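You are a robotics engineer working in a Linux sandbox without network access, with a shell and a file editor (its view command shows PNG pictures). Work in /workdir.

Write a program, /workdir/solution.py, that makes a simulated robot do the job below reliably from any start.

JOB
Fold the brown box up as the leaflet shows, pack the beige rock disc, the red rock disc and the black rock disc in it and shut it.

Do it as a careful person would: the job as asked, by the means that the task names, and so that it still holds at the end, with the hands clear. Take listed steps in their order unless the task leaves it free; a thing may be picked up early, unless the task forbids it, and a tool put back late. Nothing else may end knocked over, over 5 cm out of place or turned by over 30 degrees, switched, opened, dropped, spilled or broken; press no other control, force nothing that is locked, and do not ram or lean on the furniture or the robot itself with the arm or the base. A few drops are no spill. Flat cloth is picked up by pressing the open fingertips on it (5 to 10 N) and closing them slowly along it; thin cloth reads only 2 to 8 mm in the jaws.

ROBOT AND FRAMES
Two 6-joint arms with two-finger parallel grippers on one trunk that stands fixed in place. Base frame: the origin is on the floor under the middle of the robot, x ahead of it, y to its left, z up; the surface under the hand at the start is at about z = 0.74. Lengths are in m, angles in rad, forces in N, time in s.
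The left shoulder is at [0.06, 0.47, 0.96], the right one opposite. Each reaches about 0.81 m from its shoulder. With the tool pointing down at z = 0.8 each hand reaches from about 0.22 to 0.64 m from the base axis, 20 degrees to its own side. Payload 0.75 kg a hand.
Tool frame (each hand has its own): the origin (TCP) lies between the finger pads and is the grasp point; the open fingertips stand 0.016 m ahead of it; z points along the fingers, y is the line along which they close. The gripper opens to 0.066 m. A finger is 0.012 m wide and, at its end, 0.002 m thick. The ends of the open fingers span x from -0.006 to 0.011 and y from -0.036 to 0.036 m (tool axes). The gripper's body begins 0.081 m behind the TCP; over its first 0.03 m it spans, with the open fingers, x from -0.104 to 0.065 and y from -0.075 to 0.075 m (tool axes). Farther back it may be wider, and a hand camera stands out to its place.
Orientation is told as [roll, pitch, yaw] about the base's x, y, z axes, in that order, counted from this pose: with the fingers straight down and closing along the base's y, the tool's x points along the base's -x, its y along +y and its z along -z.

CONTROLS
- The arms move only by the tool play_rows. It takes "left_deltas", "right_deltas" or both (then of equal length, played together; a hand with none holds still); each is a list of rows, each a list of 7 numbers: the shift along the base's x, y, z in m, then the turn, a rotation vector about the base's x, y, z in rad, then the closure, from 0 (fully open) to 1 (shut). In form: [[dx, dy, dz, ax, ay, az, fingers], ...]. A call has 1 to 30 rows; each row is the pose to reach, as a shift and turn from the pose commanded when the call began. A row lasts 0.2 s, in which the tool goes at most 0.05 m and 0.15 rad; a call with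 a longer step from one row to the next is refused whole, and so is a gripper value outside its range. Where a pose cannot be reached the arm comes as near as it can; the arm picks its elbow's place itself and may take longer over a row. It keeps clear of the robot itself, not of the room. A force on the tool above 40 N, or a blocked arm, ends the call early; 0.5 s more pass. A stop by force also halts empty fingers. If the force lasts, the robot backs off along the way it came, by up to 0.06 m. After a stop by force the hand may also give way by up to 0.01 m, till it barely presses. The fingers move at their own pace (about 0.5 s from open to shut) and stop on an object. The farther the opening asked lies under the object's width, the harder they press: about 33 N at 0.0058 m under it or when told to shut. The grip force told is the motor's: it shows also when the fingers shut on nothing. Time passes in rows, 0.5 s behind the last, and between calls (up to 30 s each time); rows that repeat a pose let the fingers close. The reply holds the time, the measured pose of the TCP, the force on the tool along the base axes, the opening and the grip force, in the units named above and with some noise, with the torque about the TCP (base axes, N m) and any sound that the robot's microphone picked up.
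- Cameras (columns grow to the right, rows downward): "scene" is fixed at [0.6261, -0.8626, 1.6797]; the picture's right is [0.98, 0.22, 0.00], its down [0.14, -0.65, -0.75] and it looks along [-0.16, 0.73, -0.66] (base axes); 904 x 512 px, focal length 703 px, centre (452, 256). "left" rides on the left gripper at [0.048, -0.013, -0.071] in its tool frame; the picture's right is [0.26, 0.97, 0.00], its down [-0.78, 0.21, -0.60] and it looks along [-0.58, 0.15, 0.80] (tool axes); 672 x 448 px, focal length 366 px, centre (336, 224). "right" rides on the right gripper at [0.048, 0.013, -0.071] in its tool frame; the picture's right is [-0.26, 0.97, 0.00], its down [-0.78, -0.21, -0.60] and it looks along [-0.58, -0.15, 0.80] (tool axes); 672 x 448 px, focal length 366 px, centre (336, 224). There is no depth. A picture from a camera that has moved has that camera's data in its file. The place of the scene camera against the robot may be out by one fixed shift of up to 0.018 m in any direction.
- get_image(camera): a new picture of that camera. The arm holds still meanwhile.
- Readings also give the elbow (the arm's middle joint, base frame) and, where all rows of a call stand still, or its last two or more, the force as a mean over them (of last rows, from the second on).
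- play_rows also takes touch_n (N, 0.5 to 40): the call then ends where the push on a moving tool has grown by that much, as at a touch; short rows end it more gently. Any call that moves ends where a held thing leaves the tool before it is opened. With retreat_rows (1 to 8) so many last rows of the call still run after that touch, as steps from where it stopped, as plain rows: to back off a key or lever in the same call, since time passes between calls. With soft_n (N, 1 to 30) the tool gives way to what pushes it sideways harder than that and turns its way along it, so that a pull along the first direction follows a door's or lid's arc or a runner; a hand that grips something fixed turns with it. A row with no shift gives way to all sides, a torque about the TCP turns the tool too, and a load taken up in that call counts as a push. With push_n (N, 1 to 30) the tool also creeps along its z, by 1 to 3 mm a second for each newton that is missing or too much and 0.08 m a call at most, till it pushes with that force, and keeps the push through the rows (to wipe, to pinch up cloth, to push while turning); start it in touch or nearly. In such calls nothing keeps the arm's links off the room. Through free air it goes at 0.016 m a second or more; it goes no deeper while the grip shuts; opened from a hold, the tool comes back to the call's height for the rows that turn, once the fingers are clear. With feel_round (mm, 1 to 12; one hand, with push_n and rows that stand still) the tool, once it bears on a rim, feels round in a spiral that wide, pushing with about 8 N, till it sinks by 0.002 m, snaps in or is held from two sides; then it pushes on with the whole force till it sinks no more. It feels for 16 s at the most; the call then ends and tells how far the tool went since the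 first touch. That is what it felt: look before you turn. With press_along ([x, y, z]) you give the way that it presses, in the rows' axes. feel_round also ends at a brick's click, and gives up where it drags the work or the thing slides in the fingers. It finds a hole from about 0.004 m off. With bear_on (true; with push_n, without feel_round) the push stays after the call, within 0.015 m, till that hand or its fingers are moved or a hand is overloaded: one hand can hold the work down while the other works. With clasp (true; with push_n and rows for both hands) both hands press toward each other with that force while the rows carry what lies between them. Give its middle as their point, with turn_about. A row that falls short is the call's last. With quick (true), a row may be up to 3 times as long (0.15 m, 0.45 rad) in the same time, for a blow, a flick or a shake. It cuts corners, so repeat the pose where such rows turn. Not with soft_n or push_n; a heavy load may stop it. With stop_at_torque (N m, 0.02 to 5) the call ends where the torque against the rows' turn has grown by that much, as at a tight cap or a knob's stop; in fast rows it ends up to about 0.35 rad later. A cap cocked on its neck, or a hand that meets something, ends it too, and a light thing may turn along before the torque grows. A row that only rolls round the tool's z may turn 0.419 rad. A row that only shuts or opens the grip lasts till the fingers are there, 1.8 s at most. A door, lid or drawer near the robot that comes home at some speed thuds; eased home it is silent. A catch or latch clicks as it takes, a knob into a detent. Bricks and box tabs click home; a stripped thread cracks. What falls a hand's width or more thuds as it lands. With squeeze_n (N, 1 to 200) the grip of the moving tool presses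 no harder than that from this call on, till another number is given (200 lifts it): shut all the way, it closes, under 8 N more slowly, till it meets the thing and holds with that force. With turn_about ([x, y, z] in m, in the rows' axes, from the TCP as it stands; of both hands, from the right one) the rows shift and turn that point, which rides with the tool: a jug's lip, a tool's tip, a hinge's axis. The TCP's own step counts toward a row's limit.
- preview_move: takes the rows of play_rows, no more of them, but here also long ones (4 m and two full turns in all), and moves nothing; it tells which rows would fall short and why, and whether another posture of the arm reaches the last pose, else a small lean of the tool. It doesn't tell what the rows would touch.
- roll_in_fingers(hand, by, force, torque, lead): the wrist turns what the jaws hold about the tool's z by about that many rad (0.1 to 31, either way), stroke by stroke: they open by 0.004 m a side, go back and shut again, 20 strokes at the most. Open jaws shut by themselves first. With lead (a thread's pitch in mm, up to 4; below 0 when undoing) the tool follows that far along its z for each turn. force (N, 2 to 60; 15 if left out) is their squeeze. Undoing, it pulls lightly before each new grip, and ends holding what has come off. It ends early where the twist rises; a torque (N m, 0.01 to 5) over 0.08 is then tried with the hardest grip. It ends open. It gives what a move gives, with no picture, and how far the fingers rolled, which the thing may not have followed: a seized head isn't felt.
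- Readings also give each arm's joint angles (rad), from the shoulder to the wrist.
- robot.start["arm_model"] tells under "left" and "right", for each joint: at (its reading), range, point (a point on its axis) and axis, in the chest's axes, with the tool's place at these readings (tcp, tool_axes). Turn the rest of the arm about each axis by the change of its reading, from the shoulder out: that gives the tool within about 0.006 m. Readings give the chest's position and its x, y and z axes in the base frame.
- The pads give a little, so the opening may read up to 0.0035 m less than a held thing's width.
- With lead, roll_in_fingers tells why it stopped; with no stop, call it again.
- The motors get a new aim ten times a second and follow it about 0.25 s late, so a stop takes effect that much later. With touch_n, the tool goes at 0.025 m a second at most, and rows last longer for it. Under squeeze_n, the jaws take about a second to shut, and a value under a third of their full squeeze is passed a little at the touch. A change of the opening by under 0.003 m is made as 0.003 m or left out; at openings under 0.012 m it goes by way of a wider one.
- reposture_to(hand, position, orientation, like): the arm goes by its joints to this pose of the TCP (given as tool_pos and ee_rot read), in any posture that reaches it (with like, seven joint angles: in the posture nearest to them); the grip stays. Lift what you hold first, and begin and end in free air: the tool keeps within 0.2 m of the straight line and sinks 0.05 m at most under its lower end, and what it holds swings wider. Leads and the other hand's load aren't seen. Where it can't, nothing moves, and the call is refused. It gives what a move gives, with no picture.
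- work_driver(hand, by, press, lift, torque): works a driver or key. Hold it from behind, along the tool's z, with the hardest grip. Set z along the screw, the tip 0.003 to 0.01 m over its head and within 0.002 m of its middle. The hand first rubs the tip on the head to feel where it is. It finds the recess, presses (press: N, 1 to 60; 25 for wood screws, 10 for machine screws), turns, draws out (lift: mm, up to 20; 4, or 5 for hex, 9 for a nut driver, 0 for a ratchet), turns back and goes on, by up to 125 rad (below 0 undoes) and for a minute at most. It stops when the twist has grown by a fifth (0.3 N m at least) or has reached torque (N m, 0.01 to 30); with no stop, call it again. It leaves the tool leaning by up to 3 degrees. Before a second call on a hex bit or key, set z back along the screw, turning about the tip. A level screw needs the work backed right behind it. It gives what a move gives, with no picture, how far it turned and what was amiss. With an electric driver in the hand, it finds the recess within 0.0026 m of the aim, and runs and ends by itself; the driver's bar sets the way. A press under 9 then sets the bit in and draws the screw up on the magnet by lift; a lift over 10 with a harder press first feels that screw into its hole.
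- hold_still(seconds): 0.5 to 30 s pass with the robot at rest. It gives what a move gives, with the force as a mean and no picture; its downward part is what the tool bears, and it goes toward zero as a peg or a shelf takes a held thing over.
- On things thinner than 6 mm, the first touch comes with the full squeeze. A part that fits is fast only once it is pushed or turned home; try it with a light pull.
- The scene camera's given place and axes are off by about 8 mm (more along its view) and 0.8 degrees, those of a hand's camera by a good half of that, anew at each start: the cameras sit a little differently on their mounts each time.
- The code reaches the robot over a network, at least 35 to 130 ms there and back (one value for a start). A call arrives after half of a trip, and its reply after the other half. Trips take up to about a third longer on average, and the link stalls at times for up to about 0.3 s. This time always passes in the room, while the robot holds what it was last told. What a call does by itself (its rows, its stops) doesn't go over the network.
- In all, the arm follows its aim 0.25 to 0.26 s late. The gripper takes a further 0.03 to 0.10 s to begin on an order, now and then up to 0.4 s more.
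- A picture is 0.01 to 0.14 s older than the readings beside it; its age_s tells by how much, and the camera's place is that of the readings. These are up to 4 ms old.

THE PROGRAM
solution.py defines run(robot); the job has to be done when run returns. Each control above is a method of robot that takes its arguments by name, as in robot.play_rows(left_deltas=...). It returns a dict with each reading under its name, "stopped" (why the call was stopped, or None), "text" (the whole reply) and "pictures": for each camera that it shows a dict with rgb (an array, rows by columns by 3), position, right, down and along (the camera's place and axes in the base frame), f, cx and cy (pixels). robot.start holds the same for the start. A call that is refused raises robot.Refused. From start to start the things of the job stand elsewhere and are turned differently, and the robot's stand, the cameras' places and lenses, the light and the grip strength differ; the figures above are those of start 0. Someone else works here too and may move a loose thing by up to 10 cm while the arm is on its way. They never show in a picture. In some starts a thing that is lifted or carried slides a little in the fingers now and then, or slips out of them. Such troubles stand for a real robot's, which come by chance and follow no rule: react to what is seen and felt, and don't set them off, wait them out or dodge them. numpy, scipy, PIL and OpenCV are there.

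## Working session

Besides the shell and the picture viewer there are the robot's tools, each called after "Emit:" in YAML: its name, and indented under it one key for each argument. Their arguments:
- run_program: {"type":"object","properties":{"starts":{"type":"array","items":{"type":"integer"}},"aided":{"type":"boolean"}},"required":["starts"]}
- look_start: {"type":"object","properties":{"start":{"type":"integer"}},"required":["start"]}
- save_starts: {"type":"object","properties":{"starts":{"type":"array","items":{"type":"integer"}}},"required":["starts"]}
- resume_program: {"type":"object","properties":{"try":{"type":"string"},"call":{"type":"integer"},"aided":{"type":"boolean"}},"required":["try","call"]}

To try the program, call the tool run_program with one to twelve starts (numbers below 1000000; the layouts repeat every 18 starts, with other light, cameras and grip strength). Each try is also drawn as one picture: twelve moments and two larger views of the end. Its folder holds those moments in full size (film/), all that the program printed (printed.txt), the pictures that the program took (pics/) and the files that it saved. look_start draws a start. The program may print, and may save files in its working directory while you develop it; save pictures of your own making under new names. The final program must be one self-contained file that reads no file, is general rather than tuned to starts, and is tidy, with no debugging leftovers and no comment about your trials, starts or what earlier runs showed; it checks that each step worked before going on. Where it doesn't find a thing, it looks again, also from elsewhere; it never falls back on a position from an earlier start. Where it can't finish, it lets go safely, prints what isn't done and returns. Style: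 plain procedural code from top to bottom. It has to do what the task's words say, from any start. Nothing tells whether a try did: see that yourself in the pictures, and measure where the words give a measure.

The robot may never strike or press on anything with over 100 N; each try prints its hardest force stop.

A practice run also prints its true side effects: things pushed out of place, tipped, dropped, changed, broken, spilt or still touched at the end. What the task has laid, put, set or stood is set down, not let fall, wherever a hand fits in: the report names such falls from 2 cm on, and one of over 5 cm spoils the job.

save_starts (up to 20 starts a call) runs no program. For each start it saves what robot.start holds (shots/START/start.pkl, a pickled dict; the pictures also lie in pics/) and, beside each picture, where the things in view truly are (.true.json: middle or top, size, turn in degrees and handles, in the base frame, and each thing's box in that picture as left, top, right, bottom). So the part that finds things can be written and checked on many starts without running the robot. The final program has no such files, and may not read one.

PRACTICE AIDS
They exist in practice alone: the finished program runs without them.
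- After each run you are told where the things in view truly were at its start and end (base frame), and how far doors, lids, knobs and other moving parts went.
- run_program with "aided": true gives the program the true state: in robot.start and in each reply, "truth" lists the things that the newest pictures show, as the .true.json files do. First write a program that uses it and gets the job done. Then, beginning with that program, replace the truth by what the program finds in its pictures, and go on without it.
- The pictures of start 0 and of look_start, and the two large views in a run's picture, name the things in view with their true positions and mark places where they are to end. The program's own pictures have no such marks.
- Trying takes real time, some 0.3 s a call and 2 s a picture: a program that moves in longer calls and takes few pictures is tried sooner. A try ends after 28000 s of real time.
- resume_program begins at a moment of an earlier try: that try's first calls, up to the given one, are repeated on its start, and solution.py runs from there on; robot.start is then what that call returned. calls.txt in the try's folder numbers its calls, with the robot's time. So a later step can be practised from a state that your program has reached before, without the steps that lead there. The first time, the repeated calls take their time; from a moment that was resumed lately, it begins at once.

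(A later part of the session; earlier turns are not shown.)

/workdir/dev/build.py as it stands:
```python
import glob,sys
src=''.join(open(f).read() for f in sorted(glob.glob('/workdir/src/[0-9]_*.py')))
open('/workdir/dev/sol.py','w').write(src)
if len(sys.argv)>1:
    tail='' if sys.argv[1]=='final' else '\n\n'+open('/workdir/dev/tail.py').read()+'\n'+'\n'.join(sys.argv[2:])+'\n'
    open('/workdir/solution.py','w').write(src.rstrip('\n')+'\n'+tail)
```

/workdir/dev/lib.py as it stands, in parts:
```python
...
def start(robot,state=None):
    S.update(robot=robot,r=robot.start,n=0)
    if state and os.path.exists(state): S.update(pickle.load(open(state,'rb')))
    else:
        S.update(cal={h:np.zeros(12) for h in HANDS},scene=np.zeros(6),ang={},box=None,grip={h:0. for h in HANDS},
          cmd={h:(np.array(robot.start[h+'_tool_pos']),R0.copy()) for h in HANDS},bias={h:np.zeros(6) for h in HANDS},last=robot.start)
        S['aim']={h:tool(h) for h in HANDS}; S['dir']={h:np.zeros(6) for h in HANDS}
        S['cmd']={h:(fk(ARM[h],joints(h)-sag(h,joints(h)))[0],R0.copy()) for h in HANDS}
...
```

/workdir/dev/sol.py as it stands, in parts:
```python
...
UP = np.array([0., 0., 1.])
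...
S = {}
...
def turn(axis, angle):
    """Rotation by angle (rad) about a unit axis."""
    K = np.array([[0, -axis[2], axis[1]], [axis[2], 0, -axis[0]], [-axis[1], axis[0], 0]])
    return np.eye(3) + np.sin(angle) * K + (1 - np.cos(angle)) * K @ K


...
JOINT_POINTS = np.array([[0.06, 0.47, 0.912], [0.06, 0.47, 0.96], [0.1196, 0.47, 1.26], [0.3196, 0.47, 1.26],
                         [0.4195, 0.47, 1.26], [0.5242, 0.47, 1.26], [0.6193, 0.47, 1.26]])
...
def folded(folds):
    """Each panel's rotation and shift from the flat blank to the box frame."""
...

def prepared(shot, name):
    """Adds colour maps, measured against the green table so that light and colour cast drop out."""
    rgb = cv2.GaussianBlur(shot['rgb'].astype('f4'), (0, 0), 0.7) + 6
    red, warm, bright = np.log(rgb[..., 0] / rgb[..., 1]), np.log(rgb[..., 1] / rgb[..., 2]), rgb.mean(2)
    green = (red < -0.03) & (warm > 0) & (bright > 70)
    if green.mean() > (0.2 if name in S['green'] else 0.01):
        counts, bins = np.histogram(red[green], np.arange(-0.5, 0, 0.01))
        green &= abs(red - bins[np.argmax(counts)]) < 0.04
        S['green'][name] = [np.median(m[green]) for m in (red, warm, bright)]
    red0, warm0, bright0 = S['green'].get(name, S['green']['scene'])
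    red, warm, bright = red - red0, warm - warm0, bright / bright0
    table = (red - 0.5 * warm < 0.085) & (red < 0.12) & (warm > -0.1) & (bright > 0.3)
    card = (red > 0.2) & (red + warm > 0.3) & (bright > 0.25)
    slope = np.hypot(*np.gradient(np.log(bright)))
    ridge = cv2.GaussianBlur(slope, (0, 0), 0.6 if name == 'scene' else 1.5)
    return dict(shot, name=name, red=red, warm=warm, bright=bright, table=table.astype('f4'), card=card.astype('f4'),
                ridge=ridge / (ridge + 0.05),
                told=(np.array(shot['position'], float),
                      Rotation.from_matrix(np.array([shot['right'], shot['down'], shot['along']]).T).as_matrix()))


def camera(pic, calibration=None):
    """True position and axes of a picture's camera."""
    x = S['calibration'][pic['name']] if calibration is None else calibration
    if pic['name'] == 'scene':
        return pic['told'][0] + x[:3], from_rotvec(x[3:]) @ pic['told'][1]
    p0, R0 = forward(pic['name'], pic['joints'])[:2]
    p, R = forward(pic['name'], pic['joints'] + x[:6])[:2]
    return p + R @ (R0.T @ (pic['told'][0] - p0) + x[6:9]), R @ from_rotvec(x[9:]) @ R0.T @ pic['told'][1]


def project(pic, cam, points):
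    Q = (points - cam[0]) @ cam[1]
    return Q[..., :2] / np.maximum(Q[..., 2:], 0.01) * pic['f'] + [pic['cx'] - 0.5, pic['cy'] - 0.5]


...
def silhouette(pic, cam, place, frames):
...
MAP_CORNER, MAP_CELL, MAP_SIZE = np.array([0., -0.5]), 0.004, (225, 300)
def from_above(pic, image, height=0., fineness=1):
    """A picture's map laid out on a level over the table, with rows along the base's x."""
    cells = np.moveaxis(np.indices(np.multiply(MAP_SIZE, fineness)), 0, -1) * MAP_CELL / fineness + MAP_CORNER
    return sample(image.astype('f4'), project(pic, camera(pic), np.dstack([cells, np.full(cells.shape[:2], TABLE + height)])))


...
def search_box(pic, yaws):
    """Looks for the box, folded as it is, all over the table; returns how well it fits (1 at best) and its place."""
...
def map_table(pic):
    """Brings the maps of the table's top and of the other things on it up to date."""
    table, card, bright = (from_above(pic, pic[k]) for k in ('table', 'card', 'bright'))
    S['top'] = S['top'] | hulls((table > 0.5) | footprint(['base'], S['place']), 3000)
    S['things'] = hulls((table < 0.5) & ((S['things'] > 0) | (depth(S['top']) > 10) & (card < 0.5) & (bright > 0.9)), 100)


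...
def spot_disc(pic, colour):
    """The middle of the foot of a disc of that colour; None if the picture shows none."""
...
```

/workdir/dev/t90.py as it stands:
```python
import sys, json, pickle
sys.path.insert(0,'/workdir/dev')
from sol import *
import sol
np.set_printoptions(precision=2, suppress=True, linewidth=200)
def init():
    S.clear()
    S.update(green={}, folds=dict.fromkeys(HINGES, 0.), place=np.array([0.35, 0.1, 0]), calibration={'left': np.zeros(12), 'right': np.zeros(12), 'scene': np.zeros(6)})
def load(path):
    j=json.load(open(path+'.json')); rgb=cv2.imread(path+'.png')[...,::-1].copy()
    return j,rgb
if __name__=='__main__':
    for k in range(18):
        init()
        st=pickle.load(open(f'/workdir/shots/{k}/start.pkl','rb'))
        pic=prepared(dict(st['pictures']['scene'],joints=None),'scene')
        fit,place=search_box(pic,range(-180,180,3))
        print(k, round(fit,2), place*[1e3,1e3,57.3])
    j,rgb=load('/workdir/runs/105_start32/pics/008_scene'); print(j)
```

View /workdir/v.png

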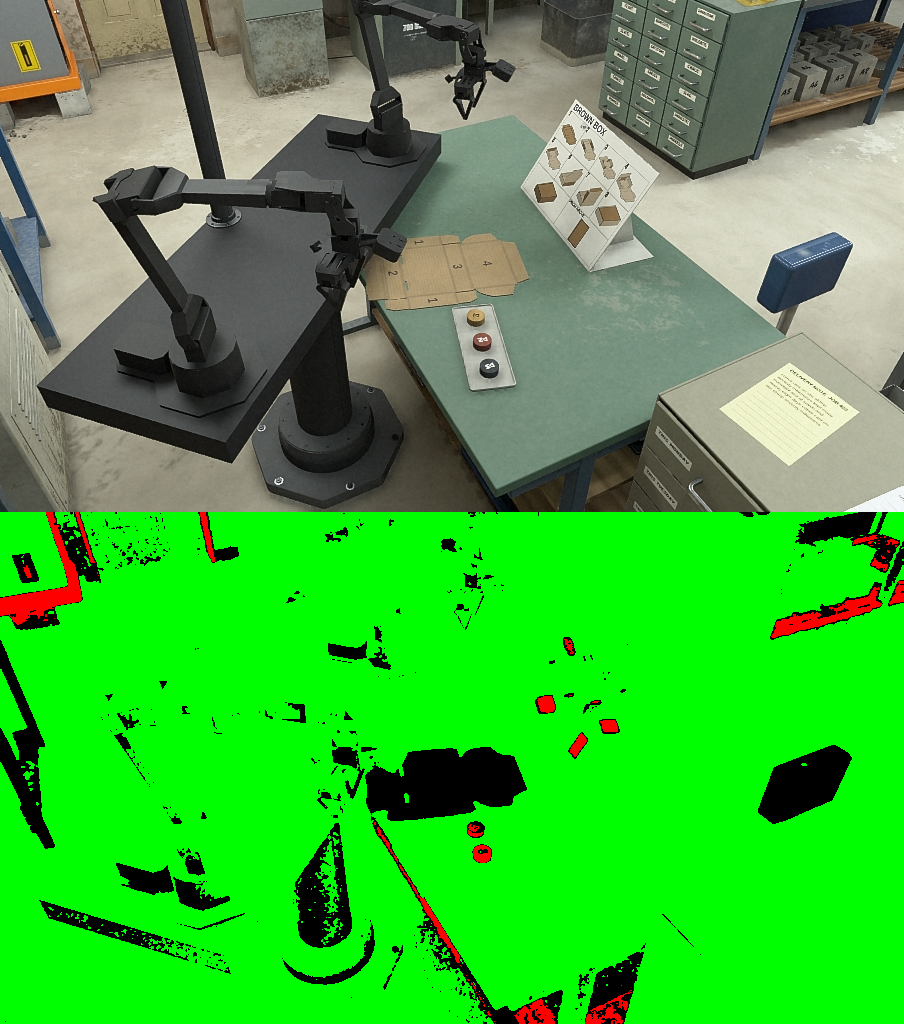

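Emit:
save_starts:
  starts: [100,101,102,103,104,105,106,107,108,109,110,111,112,113,114,115,116,117,118,119]

```text
shots/100: start.pkl, pics/000_scene.true.json, pics/000_right.true.json, pics/000_left.true.json
shots/101: start.pkl, pics/000_scene.true.json, pics/000_right.true.json, pics/000_left.true.json
shots/102: start.pkl, pics/000_scene.true.json, pics/000_right.true.json, pics/000_left.true.json
shots/103: start.pkl, pics/000_scene.true.json, pics/000_right.true.json, pics/000_left.true.json
shots/104: start.pkl, pics/000_scene.true.json, pics/000_right.true.json, pics/000_left.true.json
shots/105: start.pkl, pics/000_scene.true.json, pics/000_right.true.json, pics/000_left.true.json
shots/106: start.pkl, pics/000_scene.true.json, pics/000_right.true.json, pics/000_left.true.json
shots/107: start.pkl, pics/000_scene.true.json, pics/000_right.true.json, pics/000_left.true.json
shots/108: start.pkl, pics/000_scene.true.json, pics/000_right.true.json, pics/000_left.true.json
shots/109: start.pkl, pics/000_scene.true.json, pics/000_right.true.json, pics/000_left.true.json
shots/110: start.pkl, pics/000_scene.true.json, pics/000_right.true.json, pics/000_left.true.json
shots/111: start.pkl, pics/000_scene.true.json, pics/000_right.true.json, pics/000_left.true.json
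shots/112: start.pkl, pics/000_scene.true.json, pics/000_right.true.json, pics/000_left.true.json
shots/113: start.pkl, pics/000_scene.true.json, pics/000_right.true.json, pics/000_left.true.json
shots/114: start.pkl, pics/000_scene.true.json, pics/000_right.true.json, pics/000_left.true.json
shots/115: start.pkl, pics/000_scene.true.json, pics/000_right.true.json, pics/000_left.true.json
shots/116: start.pkl, pics/000_scene.true.json, pics/000_right.true.json, pics/000_left.true.json
shots/117: start.pkl, pics/000_scene.true.json, pics/000_right.true.json, pics/000_left.true.json
shots/118: start.pkl, pics/000_scene.true.json, pics/000_right.true.json, pics/000_left.true.json
shots/119: start.pkl, pics/000_scene.true.json, pics/000_right.true.json, pics/000_left.true.json
```

Emit:
save_starts:
  starts: [120,121,122,123,124,125,126,127,128,129,130,131,132,133,134,135,136,137,138,139]

```text
shots/120: start.pkl, pics/000_scene.true.json, pics/000_right.true.json, pics/000_left.true.json
shots/121: start.pkl, pics/000_scene.true.json, pics/000_right.true.json, pics/000_left.true.json
shots/122: start.pkl, pics/000_scene.true.json, pics/000_right.true.json, pics/000_left.true.json
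shots/123: start.pkl, pics/000_scene.true.json, pics/000_right.true.json, pics/000_left.true.json
shots/124: start.pkl, pics/000_scene.true.json, pics/000_right.true.json, pics/000_left.true.json
shots/125: start.pkl, pics/000_scene.true.json, pics/000_right.true.json, pics/000_left.true.json
shots/126: start.pkl, pics/000_scene.true.json, pics/000_right.true.json, pics/000_left.true.json
shots/127: start.pkl, pics/000_scene.true.json, pics/000_right.true.json, pics/000_left.true.json
shots/128: start.pkl, pics/000_scene.true.json, pics/000_right.true.json, pics/000_left.true.json
shots/129: start.pkl, pics/000_scene.true.json, pics/000_right.true.json, pics/000_left.true.json
shots/130: start.pkl, pics/000_scene.true.json, pics/000_right.true.json, pics/000_left.true.json
shots/131: start.pkl, pics/000_scene.true.json, pics/000_right.true.json, pics/000_left.true.json
shots/132: start.pkl, pics/000_scene.true.json, pics/000_right.true.json, pics/000_left.true.json
shots/133: start.pkl, pics/000_scene.true.json, pics/000_right.true.json, pics/000_left.true.json
shots/134: start.pkl, pics/000_scene.true.json, pics/000_right.true.json, pics/000_left.true.json
shots/135: start.pkl, pics/000_scene.true.json, pics/000_right.true.json, pics/000_left.true.json
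shots/136: start.pkl, pics/000_scene.true.json, pics/000_right.true.json, pics/000_left.true.json
shots/137: start.pkl, pics/000_scene.true.json, pics/000_right.true.json, pics/000_left.true.json
shots/138: start.pkl, pics/000_scene.true.json, pics/000_right.true.json, pics/000_left.true.json
shots/139: start.pkl, pics/000_scene.true.json, pics/000_right.true.json, pics/000_left.true.json
```

Emit:
save_starts:
  starts: [140,141,142,143,144,145,146,147,148,149,150,151,152,153,154,155,156,157,158,32]

```text
shots/140: start.pkl, pics/000_scene.true.json, pics/000_right.true.json, pics/000_left.true.json
shots/141: start.pkl, pics/000_scene.true.json, pics/000_right.true.json, pics/000_left.true.json
shots/142: start.pkl, pics/000_scene.true.json, pics/000_right.true.json, pics/000_left.true.json
shots/143: start.pkl, pics/000_scene.true.json, pics/000_right.true.json, pics/000_left.true.json
shots/144: start.pkl, pics/000_scene.true.json, pics/000_right.true.json, pics/000_left.true.json
shots/145: start.pkl, pics/000_scene.true.json, pics/000_right.true.json, pics/000_left.true.json
shots/146: start.pkl, pics/000_scene.true.json, pics/000_right.true.json, pics/000_left.true.json
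shots/147: start.pkl, pics/000_scene.true.json, pics/000_right.true.json, pics/000_left.true.json
shots/148: start.pkl, pics/000_scene.true.json, pics/000_right.true.json, pics/000_left.true.json
shots/149: start.pkl, pics/000_scene.true.json, pics/000_right.true.json, pics/000_left.true.json
shots/150: start.pkl, pics/000_scene.true.json, pics/000_right.true.json, pics/000_left.true.json
shots/151: start.pkl, pics/000_scene.true.json, pics/000_right.true.json, pics/000_left.true.json
shots/152: start.pkl, pics/000_scene.true.json, pics/000_right.true.json, pics/000_left.true.json
shots/153: start.pkl, pics/000_scene.true.json, pics/000_right.true.json, pics/000_left.true.json
shots/154: start.pkl, pics/000_scene.true.json, pics/000_right.true.json, pics/000_left.true.json
shots/155: start.pkl, pics/000_scene.true.json, pics/000_right.true.json, pics/000_left.true.json
shots/156: start.pkl, pics/000_scene.true.json, pics/000_right.true.json, pics/000_left.true.json
shots/157: start.pkl, pics/000_scene.true.json, pics/000_right.true.json, pics/000_left.true.json
shots/158: start.pkl, pics/000_scene.true.json, pics/000_right.true.json, pics/000_left.true.json
shots/32: start.pkl, pics/000_scene.true.json, pics/000_right.true.json, pics/000_left.true.json
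```

```bash
cd /workdir/dev && python3 - <<'EOF'
import json
T=json.load(open('/workdir/shots/100/pics/000_scene.true.json'))
T=T if isinstance(T,list) else T[list(T)[0]] if len(T)==1 else T
for t in (T if isinstance(T,list) else T.items()): print(str(t)[:230])
EOF
nproc
```

```text
('time_s', 0.0)
('things', [{'name': 'brown box', 'centre': [0.32, 0.101, 0.741], 'size': [0.193, 0.123, 0.003], 'yaw': -53.0, 'tilt': 0, 'foot_top_z': [0.74, 0.743], 'box': [385, 209, 463, 276]}, {'name': 'rock disc', 'centre': [0.485, -0.111, 0
2
```

```bash
cd /workdir/dev && cat > t92.py <<'EOF'
from t90 import *
import os
def truth(k):
    return json.load(open(f'/workdir/shots/{k}/pics/000_scene.true.json'))['things']
def true_place(k):
    T={t['name']:t for t in truth(k)}
    pairs = [(p, T[n].get('pivot', T[n]['centre'])[:2]) for n, p in (('brown box', (0, 0)), ('brown box right side', (.0965, 0)), ('brown box left side', (-.0965, 0)),
             ('brown box front wall', (0, -.0615)), ('brown box back wall', (0, .0615))) if n in T]
    A, B = (np.array(v) for v in zip(*pairs)); a, b = A - A.mean(0), B - B.mean(0)
    y = np.arctan2((a[:, 0] * b[:, 1] - a[:, 1] * b[:, 0]).sum(), (a * b).sum())
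    return np.r_[B.mean(0) - turn(UP, y)[:2, :2] @ A.mean(0), y]
KS=sorted(int(k) for k in os.listdir('/workdir/shots'))
if __name__=='__main__':
  rows={c:[] for c in ('scene','left','right')}
  for k in KS:
    st=pickle.load(open(f'/workdir/shots/{k}/start.pkl','rb')); place=true_place(k)
    for c in rows:
        init(); shot=st['pictures'][c]
        rgb = cv2.GaussianBlur(shot['rgb'].astype('f4'), (0, 0), 0.7) + 6
        red, warm, bright = np.log(rgb[..., 0] / rgb[..., 1]), np.log(rgb[..., 1] / rgb[..., 2]), rgb.mean(2)
        cam=(np.array(shot['position']),np.array([shot['right'],shot['down'],shot['along']]).T)
        sil=silhouette(dict(shot,red=red),cam,place,folded({}))
        n=9 if c=='scene' else 61
        inn=cv2.erode(sil,np.ones((n,n)))>0; out=(cv2.dilate(sil,np.ones((3*n,3*n)))>0)&~(cv2.dilate(sil,np.ones((n,n)))>0)
        out&=red<np.percentile(red[out],50) if out.any() else out
        inn&=bright>70
        if inn.sum()<200 or out.sum()<200: continue
        g=[np.median(m[out]) for m in (red,warm,bright)]; cc=[np.median(m[inn]) for m in (red,warm,bright)]
        rows[c].append([k,*g,cc[0]-g[0],cc[1]-g[1],cc[2]/g[2]])
  for c in rows:
    A=np.array(rows[c]); print(c,len(A)); print(np.percentile(A[:,1:],[0,5,50,95,100],axis=0))
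EOF
python3 t92.py
```

```text
scene 78
[[ -0.25   0.07 102.12   0.28   0.08   0.88]
 [ -0.19   0.12 113.22   0.29   0.11   1.11]
 [ -0.13   0.17 136.33   0.31   0.12   1.16]
 [ -0.09   0.22 163.84   0.32   0.13   1.22]
 [ -0.07   0.25 180.22   0.33   0.14   1.25]]
left 78
[[ -0.22  -0.07 110.75   0.28   0.12   1.06]
 [ -0.19   0.1  119.2    0.29   0.12   1.09]
 [ -0.13   0.17 139.66   0.3    0.13   1.14]
 [ -0.07   0.23 164.05   0.31   0.14   1.23]
 [ -0.04   0.25 170.31   0.32   0.15   1.29]]
right 52
[[ -0.18   0.09  45.47   0.14   0.12   1.05]
 [ -0.16   0.1  124.62   0.18   0.12   1.06]
 [ -0.12   0.16 149.24   0.3    0.14   1.12]
 [  0.     0.21 173.62   0.31   0.15   1.2 ]
 [  0.07   0.23 175.99   0.32   0.15   3.31]]
```

```bash
cd /workdir && cp dev/sol.py dev/sol_old.py && python3 - <<'EOF'
p='src/3_sight.py'; s=open(p).read()
a=s.index("def prepared(shot, name):"); b=s.index("def camera(pic")
s=s[:a]+'''def table_colour(pic, maps):
    """The colour of the table for a picture's camera. It is the greenest wide surface in front of the robot."""
    red, warm, bright = (from_above(pic, m)[60:175, 75:225] for m in maps)
    lit, known = (warm > 0) & (bright > 70), S['green'].get(pic['name'], [9, 0, 1])
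    if lit.sum() > 300:
        green = lit & (red < np.percentile(red[lit], 10) + 0.04)
        colour = [np.median(m[green]) for m in (red, warm, bright)]
        if colour[0] - known[0] < (0.04 if green.sum() > 0.2 * (bright > 0).sum() else -0.05):
            S['green'][pic['name']] = known = colour
    return known


def prepared(shot, name):
    """Adds colour maps, measured against the green table so that light and colour cast drop out."""
    pic = dict(shot, name=name, told=(np.array(shot['position'], float),
                                      Rotation.from_matrix(np.array([shot['right'], shot['down'], shot['along']]).T).as_matrix()))
    rgb = cv2.GaussianBlur(shot['rgb'].astype('f4'), (0, 0), 0.7) + 6
    red, warm, bright = np.log(rgb[..., 0] / rgb[..., 1]), np.log(rgb[..., 1] / rgb[..., 2]), rgb.mean(2)
    red0, warm0, bright0 = table_colour(pic, (red, warm, bright))
    red, warm, bright = red - red0, warm - warm0, bright / bright0
    table = (red - 0.5 * warm < 0.085) & (red < 0.12) & (warm > -0.1) & (bright > 0.3)
    card = (red > 0.2) & (red + warm > 0.3) & (bright > 0.25)
    slope = np.hypot(*np.gradient(np.log(bright)))
    ridge = cv2.GaussianBlur(slope, (0, 0), 0.6 if name == 'scene' else 1.5)
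    return dict(pic, red=red, warm=warm, bright=bright, table=table.astype('f4'), card=card.astype('f4'),
                ridge=ridge / (ridge + 0.05))


'''+s[b:]
open(p,'w').write(s)
EOF
python3 dev/build.py; cat dev/lk.py; cd dev; cat > t93.py <<'EOF'
from t92 import *
import sol_old
out=[]
for k in KS:
    st=pickle.load(open(f'/workdir/shots/{k}/start.pkl','rb')); place=true_place(k); init()
    sol_old.S.update(green={}); txt=''
    for c in ('scene','left','right'):
        shot=dict(st['pictures'][c],joints=None if c=='scene' else np.array(st[c+'_joint angles'])[[0,1,3,4,5,6]])
        pic=prepared(shot,c); sol_old.prepared(shot,c)
        a,b=np.array(S['green'].get(c,[9,9,9])),np.array(sol_old.S['green'].get(c,[9,9,9]))
        if abs(a-b)[:2].max()>0.015 or abs(a[2]/b[2]-1)>0.07: txt+=f' {c} {a} old {b}'
        if c=='scene': sp=pic
    fit,pl=search_box(sp,range(-180,180,3)); S['place']=place; S['top']=S['things']=np.zeros(MAP_SIZE,'u1'); map_table(sp)
    T=[np.array(t['centre']) for t in truth(k) if t['name']=='rock disc']
    ds=[spot_disc(sp,col) for col in ('beige','red','black')]
    de=[-1 if d is None else min(np.linalg.norm((d-t)[:2]) for t in T)*1e3 for d in ds]
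    print(k,round(float(fit),2),(place*[1e3,1e3,57.3]).round(),((pl-place)*[1e3,1e3,57.3]).round(),np.round(de),txt)
EOF
python3 t93.py
```

```text
import sys,pickle,time,copy; sys.path.insert(0,'/workdir/dev')
import sol; from sol import *
np.set_printoptions(precision=1,suppress=True,linewidth=220)
import glob
def load(run):
    return pickle.load(open(glob.glob('/workdir/runs/%s*/looks.pkl'%run)[0],'rb'))
def restore(L):
    S.clear(); S.update(copy.deepcopy(L['state']))
def pics_of(L):
    return [prepared(dict(s,rgb=cv2.imdecode(s['png'],1)),s['name']) for s in L['shots']]
def overlay(pic,place,folds,color=(255,255,0),im=None,k=1):
    im=cv2.resize(pic['rgb'],None,fx=k,fy=k,interpolation=cv2.INTER_CUBIC) if im is None else im
    fr=folded(folds); cam=camera(pic)
    P=project(pic,cam,from_box(carried(EDGES[:,0],EDGES[:,1:4],fr),place))
    for p in P:
        if np.abs(p).max()<3000: cv2.circle(im,tuple(np.round((p+0.5)*k-0.5).astype(int).tolist()),0 if k<2 else 1,color,-1)
    return im
def crop(pic,im,place,k=1,size=(330,260)):
    if pic['name']!='scene': return cv2.resize(im,(int(size[1]*k*1.5),size[1]*k),interpolation=cv2.INTER_AREA)
    c=project(pic,camera(pic),from_box([0,45,20],place))*k; w,h=size[0]*k,size[1]*k
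    return cv2.getRectSubPix(im,(w,h),(round(c[0])+0.5,round(c[1])+0.5))
def sheet(rows,name):
    W=max(sum(i.shape[1] for i in r) for r in rows)
    cv2.imwrite('/workdir/'+name,np.vstack([np.pad(np.hstack(r),((0,0),(0,W-sum(i.shape[1] for i in r)),(0,0))) for r in rows])[...,::-1])
if __name__=='__main__':
    Ls=load(sys.argv[1]); ns=[int(a) for a in sys.argv[2:]]; tiles=[]
    for L in Ls:
        if L['by']=='calibrate' or L['n'] not in ns: continue
        restore(L); folds={**S['folds'],**L['folds']}; place=S['place'] if L['place'] is None else L['place']
        for pic in pics_of(L):
            t=crop(pic,pic['rgb'].copy(),place); cv2.putText(t,str(L['n']),(3,15),0,0.5,(255,255,0)); tiles.append(t)
    sheet([tiles[i:i+4] for i in range(0,len(tiles),4)],'v.png')
0 0.79 [317. 175. -45.] [-9.  9. -0.] [13. 13. 11.] 
1 0.79 [372.  75. -68.] [-32.  33.  -1.] [37. 39. 39.] 
2 0.86 [322. 180. -48.] [-14.   8.   0.] [11. 10.  7.] 
3 0.77 [357.  63. -37.] [-1. 37. -2.] [29. 28. 25.] 
4 0.79 [318.  87. -34.] [ 6. 13.  1.] [13. 14. 15.] 
5 0.9 [335. 100. -53.] [-11.  12.  -1.] [10. 12. 13.] 
6 0.86 [382. 220. -46.] [-2.  8.  1.] [7. 7. 5.] 
7 0.9 [370.  91. -44.] [-22.  25.  -1.] [22. 25. 25.] 
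8 0.86 [325. 159. -45.] [-21. -11.   0.] [19. 19. 21.] 
9 0.7 [294.  91. -36.] [-14.  29.   0.] [13. 15. 17.]  right [ -0.13   0.06 154.36] old [ -0.13   0.06 168.15]
10 0.84 [320. 101. -53.] [ 8. 23. -1.] [22. 23. 21.] 
11 0.94 [364.  66. -52.] [-12.   2.   1.] [11. 10. 11.] 
12 0.69 [314.  94. -55.] [-26.  22.   1.] [30. 30. 28.] 
13 0.76 [374.  80. -28.] [-6. 20.  1.] [10.  8.  6.] 
14 0.81 [313.  75. -62.] [-17.  -7.  -1.] [15. 15. 14.] 
15 0.83 [329. 180. -46.] [-21.  20.   1.] [18. 20. 21.] 
16 0.8 [324. 105. -54.] [20. 31. -0.] [29. 28. 28.] 
17 0.86 [323.  96. -53.] [ 5.  4. -1.] [4. 5. 8.] 
32 0.75 [313.  75. -62.] [-5. 17. -1.] [13. 14. 11.]  scene [ -0.19   0.15 125.66] old [-0.04  0.02 95.56]
100 0.78 [320. 101. -53.] [-24.  19.  -1.] [22. 19. 16.] 
101 0.67 [364.  66. -52.] [32. 10.  1.] [39. 35. 30.]  left [ -0.09   0.18 130.87] old [ -0.09   0.17 140.9 ]
102 0.77 [314.  94. -55.] [ 2. 22.  1.] [14. 15. 17.] 
103 0.86 [374.  80. -28.] [14.  8. -2.] [16. 15. 14.]  scene [ -0.18   0.07 163.34] old [ -0.18   0.06 177.87]
104 0.73 [313.  75. -62.] [-17.  49.   2.] [44. 39. 37.]  left [  0.14   0.06 163.56] old [9 9 9]
105 0.85 [329. 180. -46.] [ 7. 20.  1.] [16. 17. 17.] 
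106 0.88 [324. 105. -54.] [ 4.  3. -0.] [3. 5. 7.] 
107 0.86 [323.  96. -53.] [-15.   8.   2.] [16. 17. 15.] 
108 0.88 [317. 175. -45.] [-9.  5. -0.] [8. 7. 6.] 
109 0.8 [372.  75. -68.] [-0. 17. -1.] [12. 14. 14.] 
110 0.88 [322. 180. -48.] [-6. 20.  0.] [19. 20. 20.] 
111 0.83 [357.  63. -37.] [-5. 25.  1.] [21. 20. 19.] 
112 0.77 [318.  87. -34.] [-26.   1.   1.] [22. 22. 20.] 
113 0.9 [335. 100. -53.] [-11. -12.  -1.] [16. 17. 17.] 
114 0.93 [382. 220. -46.] [18. -0.  1.] [-1. 18. 18.] 
115 0.84 [370.  92. -44.] [-2. 16. -1.] [4. 6. 8.] 
116 0.89 [325. 159. -45.] [-17.  -3.   0.] [13. 13. 14.] 
117 0.72 [294.  91. -36.] [-34.  41.   0.] [37. 39. 41.] 
118 0.72 [320. 101. -53.] [ 4. 27. -1.] [14. 12.  9.] 
119 0.7 [364.  66. -52.] [-4. 30.  1.] [20. 21. 23.] 
120 0.86 [314.  94. -55.] [ 6. 18.  1.] [15. 16. 17.] 
121 0.82 [374.  80. -28.] [2. 4. 1.] [6. 6. 7.] 
122 0.77 [313.  75. -62.] [-1. 25.  2.] [20. 18. 16.] 
123 0.76 [329. 180. -46.] [11. 20. -2.] [11. 13. 12.] 
124 0.89 [324. 105. -54.] [ 0. -9. -0.] [9. 8. 8.] 
125 0.82 [323.  96. -53.] [  1. -36.  -1.] [28. 31. 33.] 
126 0.79 [317. 175. -45.] [-17.  37.  -0.] [33. 31. 27.] 
127 0.82 [372.  75. -68.] [ 4.  9. -1.] [7. 7. 8.] 
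128 0.83 [321. 180. -48.] [-21.  16.   0.] [21. 19. 17.] 
129 0.91 [357.  63. -37.] [-25.  13.   1.] [25. 25. 23.]  scene [ -0.12   0.23 120.04] old [ -0.12   0.22 128.3 ]
130 0.77 [318.  87. -34.] [14. 21.  1.] [17. 18. 20.] 
131 0.91 [335. 100. -53.] [-7. 12. -1.] [13. 13. 14.] 
132 0.81 [382. 220. -46.] [-10.  -0.   1.] [8. 8. 9.]  right [ -0.08   0.16 164.79] old [ -0.08   0.17 151.44]
133 0.87 [370.  91. -44.] [-26.  33.  -1.] [24. 26. 28.] 
134 0.87 [325. 159. -45.] [11. 17.  0.] [16. 17. 18.] 
135 0.79 [294.  91. -36.] [-6.  1.  0.] [2. 3. 5.] 
136 0.66 [320. 101. -53.] [16.  3. -1.] [16. -1. 16.] 
137 0.72 [364.  66. -52.] [-8. 22.  1.] [13. 14. 16.] 
138 0.67 [314.  94. -55.] [-14.  38.   1.] [26. 27. 29.] 
139 0.79 [374.  80. -28.] [-18.   8.   1.] [11. 11. 11.] 
140 0.51 [313.  75. -62.] [27. 25. -1.] [32. 32. 30.] 
141 0.83 [329. 180. -46.] [3. 4. 1.] [10.  8.  7.]  scene [ -0.19   0.17 141.95] old [ -0.03   0.02 102.2 ]
142 0.69 [324. 105. -54.] [12. 19. -0.] [17. 16. 14.] 
143 0.78 [323.  96. -53.] [-19.  28.   2.] [22. 22. 23.] 
144 0.82 [317. 175. -45.] [-17. -11.  -0.] [22. 22. 23.] 
145 0.82 [372.  75. -68.] [ -4. -15.  -1.] [11. 12. 13.] 
146 0.77 [321. 180. -48.] [15.  8.  0.] [13. 15. 17.] 
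147 0.79 [357.  63. -37.] [19. 25.  1.] [-1. 20. 20.]  scene [ -0.17   0.19 120.64] old [ -0.16   0.18 130.35]
148 0.76 [318.  87. -34.] [-14. -19.   1.] [26. -1. 27.] 
149 0.9 [335. 100. -54.] [-7. 20. -0.] [15. 17. 16.] 
150 0.91 [382. 220. -46.] [22. 32.  1.] [35. 35. 35.] 
151 0.91 [370.  91. -44.] [2. 5. 2.] [6. 5. 5.] 
152 0.72 [325. 159. -45.] [-5. 13.  0.] [7. 6. 7.] 
153 0.76 [294.  91. -36.] [14. 45.  0.] [30. 31. 31.] 
154 0.86 [320. 101. -53.] [ 8. 15. -1.] [16. 17. 16.] 
155 0.91 [364.  66. -52.] [-4. -6. -2.] [5. 6. 7.] 
156 0.81 [314.  94. -55.] [-18.  10.   1.] [17. 17. 16.] 
157 0.77 [374.  80. -28.] [-2. 32. -2.] [19. 17. 13.] 
158 0.74 [313.  75. -62.] [-5. 29.  2.] [26. 24. 20.] 
```

```bash
cd /workdir/dev && cat > t94.py <<'EOF'
from t92 import *
rows=[]
for k in map(int,sys.argv[1:]):
    st=pickle.load(open(f'/workdir/shots/{k}/start.pkl','rb')); place=true_place(k); init()
    pic=prepared(dict(st['pictures']['scene'],joints=None),'scene'); print(k,S['green'])
    red,warm,bright=pic['red'],pic['warm'],pic['bright']
    m=np.dstack([pic['card']*255, pic['table']*255, 0*pic['card']]).astype('u1')
    d=np.dstack([(red > 0.25) & (red < 0.55) & (warm - 0.4 * red > 0.07),(red > 0.45) & (warm < 0.15),(red > 0.05) & (warm < -0.06) & (bright < 0.8)]).astype('u1')*255
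    c=project(pic,camera(pic),np.array([0.42,0.03,0.74])).astype(int)
    rows.append(np.hstack([cv2.resize(im[max(c[1]-90,0):c[1]+90,c[0]-130:c[0]+110],None,fx=2,fy=2,interpolation=cv2.INTER_NEAREST) for im in (pic['rgb'],m,d)]))
cv2.imwrite('/workdir/v.png',np.vstack(rows)[...,::-1])
EOF
python3 t94.py 140 114 136 147 148
```

```text
140 {'scene': [np.float32(-0.14936423), np.float32(0.17417096), np.float32(143.3196)]}
114 {'scene': [np.float32(-0.08494086), np.float32(0.21007445), np.float32(137.4667)]}
136 {'scene': [np.float32(-0.13501334), np.float32(0.16440578), np.float32(167.65498)]}
147 {'scene': [np.float32(-0.16557327), np.float32(0.1946103), np.float32(120.64394)]}
148 {'scene': [np.float32(-0.16474336), np.float32(0.15028039), np.float32(126.80501)]}
```

View /workdir/v.png

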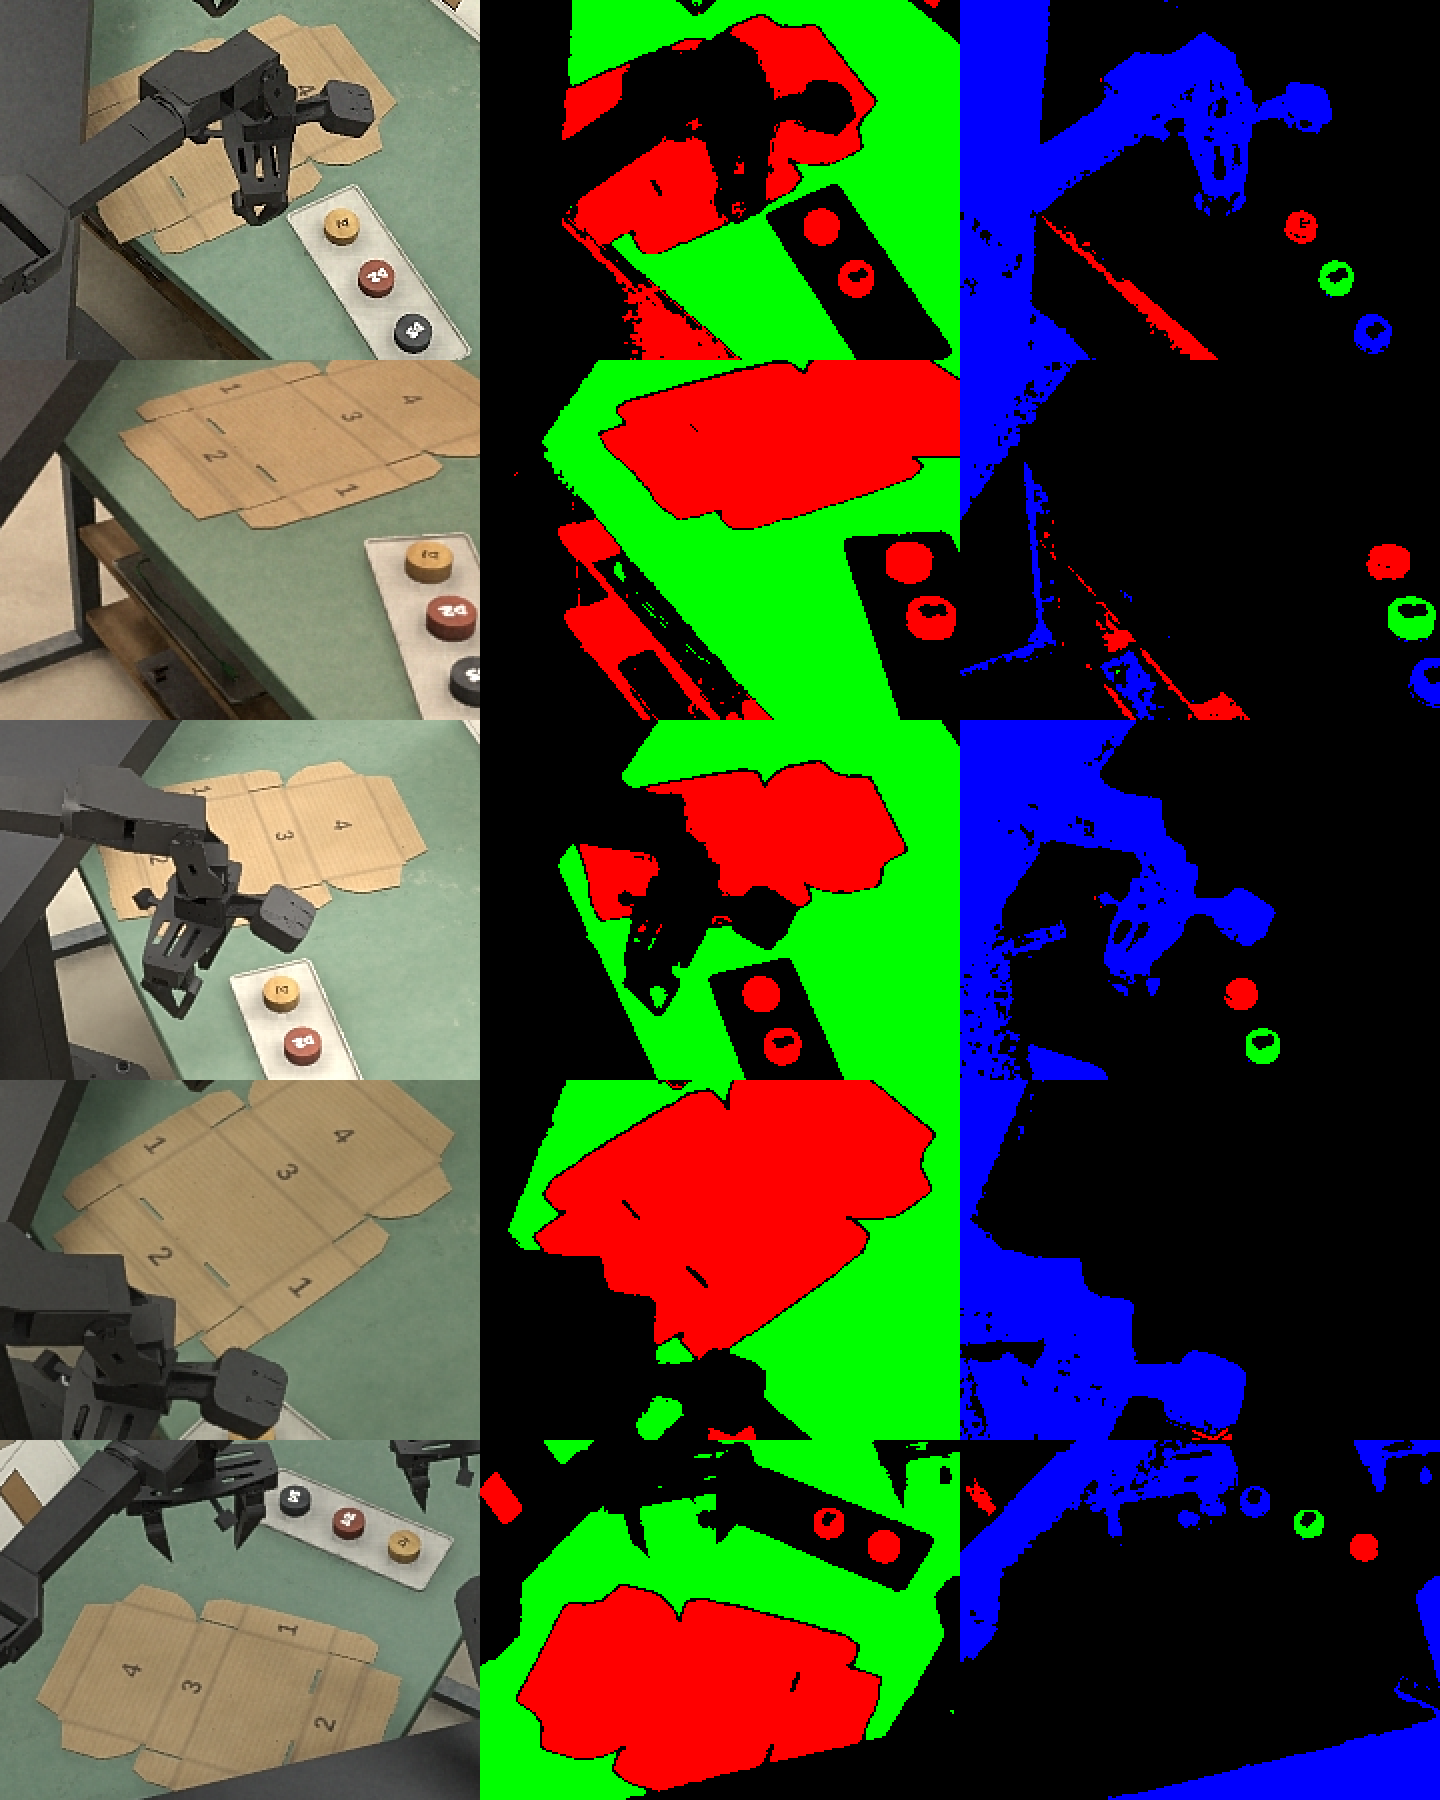

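```bash
cd /workdir/dev && cat > t95.py <<'EOF'
from t92 import *
def scores(pic, colour, close=7, fill=False):
    red, warm, bright = pic['red'], pic['warm'], pic['bright']
    mask = {'beige': (red > 0.25) & (red < 0.55) & (warm - 0.4 * red > 0.07), 'red': (red > 0.45) & (warm < 0.15),
            'black': (red > 0.05) & (warm < -0.06) & (bright < 0.8)}[colour]
    K=np.ones((close,close),'u1') if close<9 else cv2.getStructuringElement(cv2.MORPH_ELLIPSE,(close,close))
    levels = [cv2.morphologyEx(from_above(pic, mask, height, 2), cv2.MORPH_CLOSE, K) for height in (0.004, 0.022)]
    radius = np.hypot(*(np.indices((31, 31)) - 15)) * 2
    inside, around = radius < 21, (radius > 21) & (radius < 29)
    score = cv2.filter2D(np.minimum(*levels), -1, inside / inside.sum() - around / around.sum())
    cells = np.moveaxis(np.indices(score.shape), 0, -1) * MAP_CELL / 2 + MAP_CORNER
    return score,cells
if __name__=='__main__':
  res={}
  for k in KS:
    st=pickle.load(open(f'/workdir/shots/{k}/start.pkl','rb')); place=true_place(k); init()
    sp=prepared(dict(st['pictures']['scene'],joints=None),'scene')
    S['place']=place; S['top']=S['things']=np.zeros(MAP_SIZE,'u1'); map_table(sp)
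    T=np.array([t['centre'][:2] for t in truth(k) if t['name']=='rock disc'])
    for close in (7,11,13):
      for col in ('beige','red','black'):
        sc,cells=scores(sp,col,close); ok=cv2.resize(S['top'], None, fx=2, fy=2) * (np.linalg.norm(cells - JOINT_POINTS[1, :2] * [1, -1], axis=2) < 0.8)
        near=np.linalg.norm(cells[:,:,None]-T,axis=3).min(2)<0.07
        res.setdefault((close,col),[]).append((k,sc[near].max(),(sc*ok)[near].max(),(sc*ok)[~near].max()))
  for key,v in res.items():
    v=np.array(v); print(key,'true',np.percentile(v[:,1],[0,5,25,50]),'ok',np.percentile(v[:,2],[0,5,25,50]),'false',np.percentile(v[:,3],[50,95,100]), v[v[:,2]<0.65][:,:3].tolist(), v[v[:,3]>0.5][:,0])
EOF
python3 t95.py
```

```text
(7, 'beige') true [0.38 0.62 0.75 0.78] ok [0.38 0.62 0.75 0.78] false [0.   0.02 0.12] [[32.0, 0.6218912601470947, 0.6218912601470947], [114.0, 0.5947713255882263, 0.5947713255882263], [144.0, 0.6169440746307373, 0.6169440746307373], [147.0, 0.3811028301715851, 0.3811028301715851], [148.0, 0.6110203266143799, 0.6110203266143799], [154.0, 0.6415176391601562, 0.6415176391601562]] []
(7, 'red') true [0.57 0.65 0.79 0.85] ok [0.57 0.65 0.79 0.85] false [0. 0. 0.] [[32.0, 0.6489096879959106, 0.6489096879959106], [114.0, 0.6281026005744934, 0.6281026005744934], [136.0, 0.5748279094696045, 0.5748279094696045], [142.0, 0.6414991021156311, 0.6414991021156311], [148.0, 0.5944649577140808, 0.5944649577140808]] []
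(7, 'black') true [0.61 0.69 0.83 0.89] ok [0.61 0.69 0.83 0.89] false [0.27 0.46 0.52] [[7.0, 0.6307497024536133, 0.6307497024536133], [148.0, 0.6078929305076599, 0.6078929305076599]] [148.]
(11, 'beige') true [0.39 0.62 0.75 0.79] ok [0.39 0.62 0.75 0.79] false [0.   0.02 0.12] [[32.0, 0.6251819133758545, 0.6251819133758545], [114.0, 0.6017472147941589, 0.6017472147941589], [144.0, 0.6172994375228882, 0.6172994375228882], [147.0, 0.3861787021160126, 0.3861787021160126], [148.0, 0.6147279143333435, 0.6147279143333435], [154.0, 0.6443130373954773, 0.6443130373954773]] []
(11, 'red') true [0.72 0.75 0.83 0.87] ok [0.72 0.75 0.83 0.87] false [0. 0. 0.] [] []
(11, 'black') true [0.74 0.81 0.88 0.9 ] ok [0.74 0.81 0.88 0.9 ] false [0.26 0.45 0.5 ] [] []
(13, 'beige') true [0.39 0.62 0.75 0.79] ok [0.39 0.62 0.75 0.79] false [0.   0.02 0.12] [[32.0, 0.6251819133758545, 0.6251819133758545], [114.0, 0.6017472147941589, 0.6017472147941589], [144.0, 0.6172994375228882, 0.6172994375228882], [147.0, 0.3907453417778015, 0.3907453417778015], [148.0, 0.6147279143333435, 0.6147279143333435], [154.0, 0.6443130373954773, 0.6443130373954773]] []
(13, 'red') true [0.72 0.75 0.83 0.87] ok [0.72 0.75 0.83 0.87] false [0. 0. 0.] [] []
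(13, 'black') true [0.73 0.81 0.88 0.9 ] ok [0.73 0.81 0.88 0.9 ] false [0.27 0.44 0.48] [] []
```

```bash
cd /workdir && grep -h "spot\|pack_disc" runs/10[0-5]*/printed.txt | cut -c1-150 | grep -n -B2 -A1 None | head -70; ls runs | tail -15
```

```text
8-411 t=828 pack_disc('black', [0.534, -0.205, 0.744])
9-      spot black right (array([ 533., -205.,  744.]), array([ 326.4, -173.1,    4. ]), array([-5., -1.]))
10:      spot beige scene None
11:      spot red scene None
12:      spot black scene None
13-      spot beige scene (array([ 444.8, -183.2,  744. ]), array([ 235.2, -192.6,    4. ]), array([1.8, 2.8]))
--
20-390 t=813 pack_disc('black', [0.585, -0.26, 0.744])
21-      spot black right (array([ 581.3, -262.2,  744. ]), array([ 392.2, -205.2,    4. ]), array([-0.7,  2.8]))
22:      spot beige scene None
23:      spot red scene None
24-      spot black scene (array([322.2, 105.1, 744. ]), array([ 0.3, 14.6,  4. ]), array([1.2, 2.1]))
--
35-458 t=887 pack_disc('black', [0.458, -0.045, 0.744])
36-      spot black right (array([455., -43., 744.]), array([184.8, -60.5,   4. ]), array([-5.,  2.]))
37:      spot beige scene None
38:      spot red scene None
39:      spot black scene None
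094_start22
095_start22
096_start22
097_start22
098_start22
099_start22
100_start22
101_start22
102_start22
103_start24
104_start24
105_start18
105_start21
105_start26
105_start32
```

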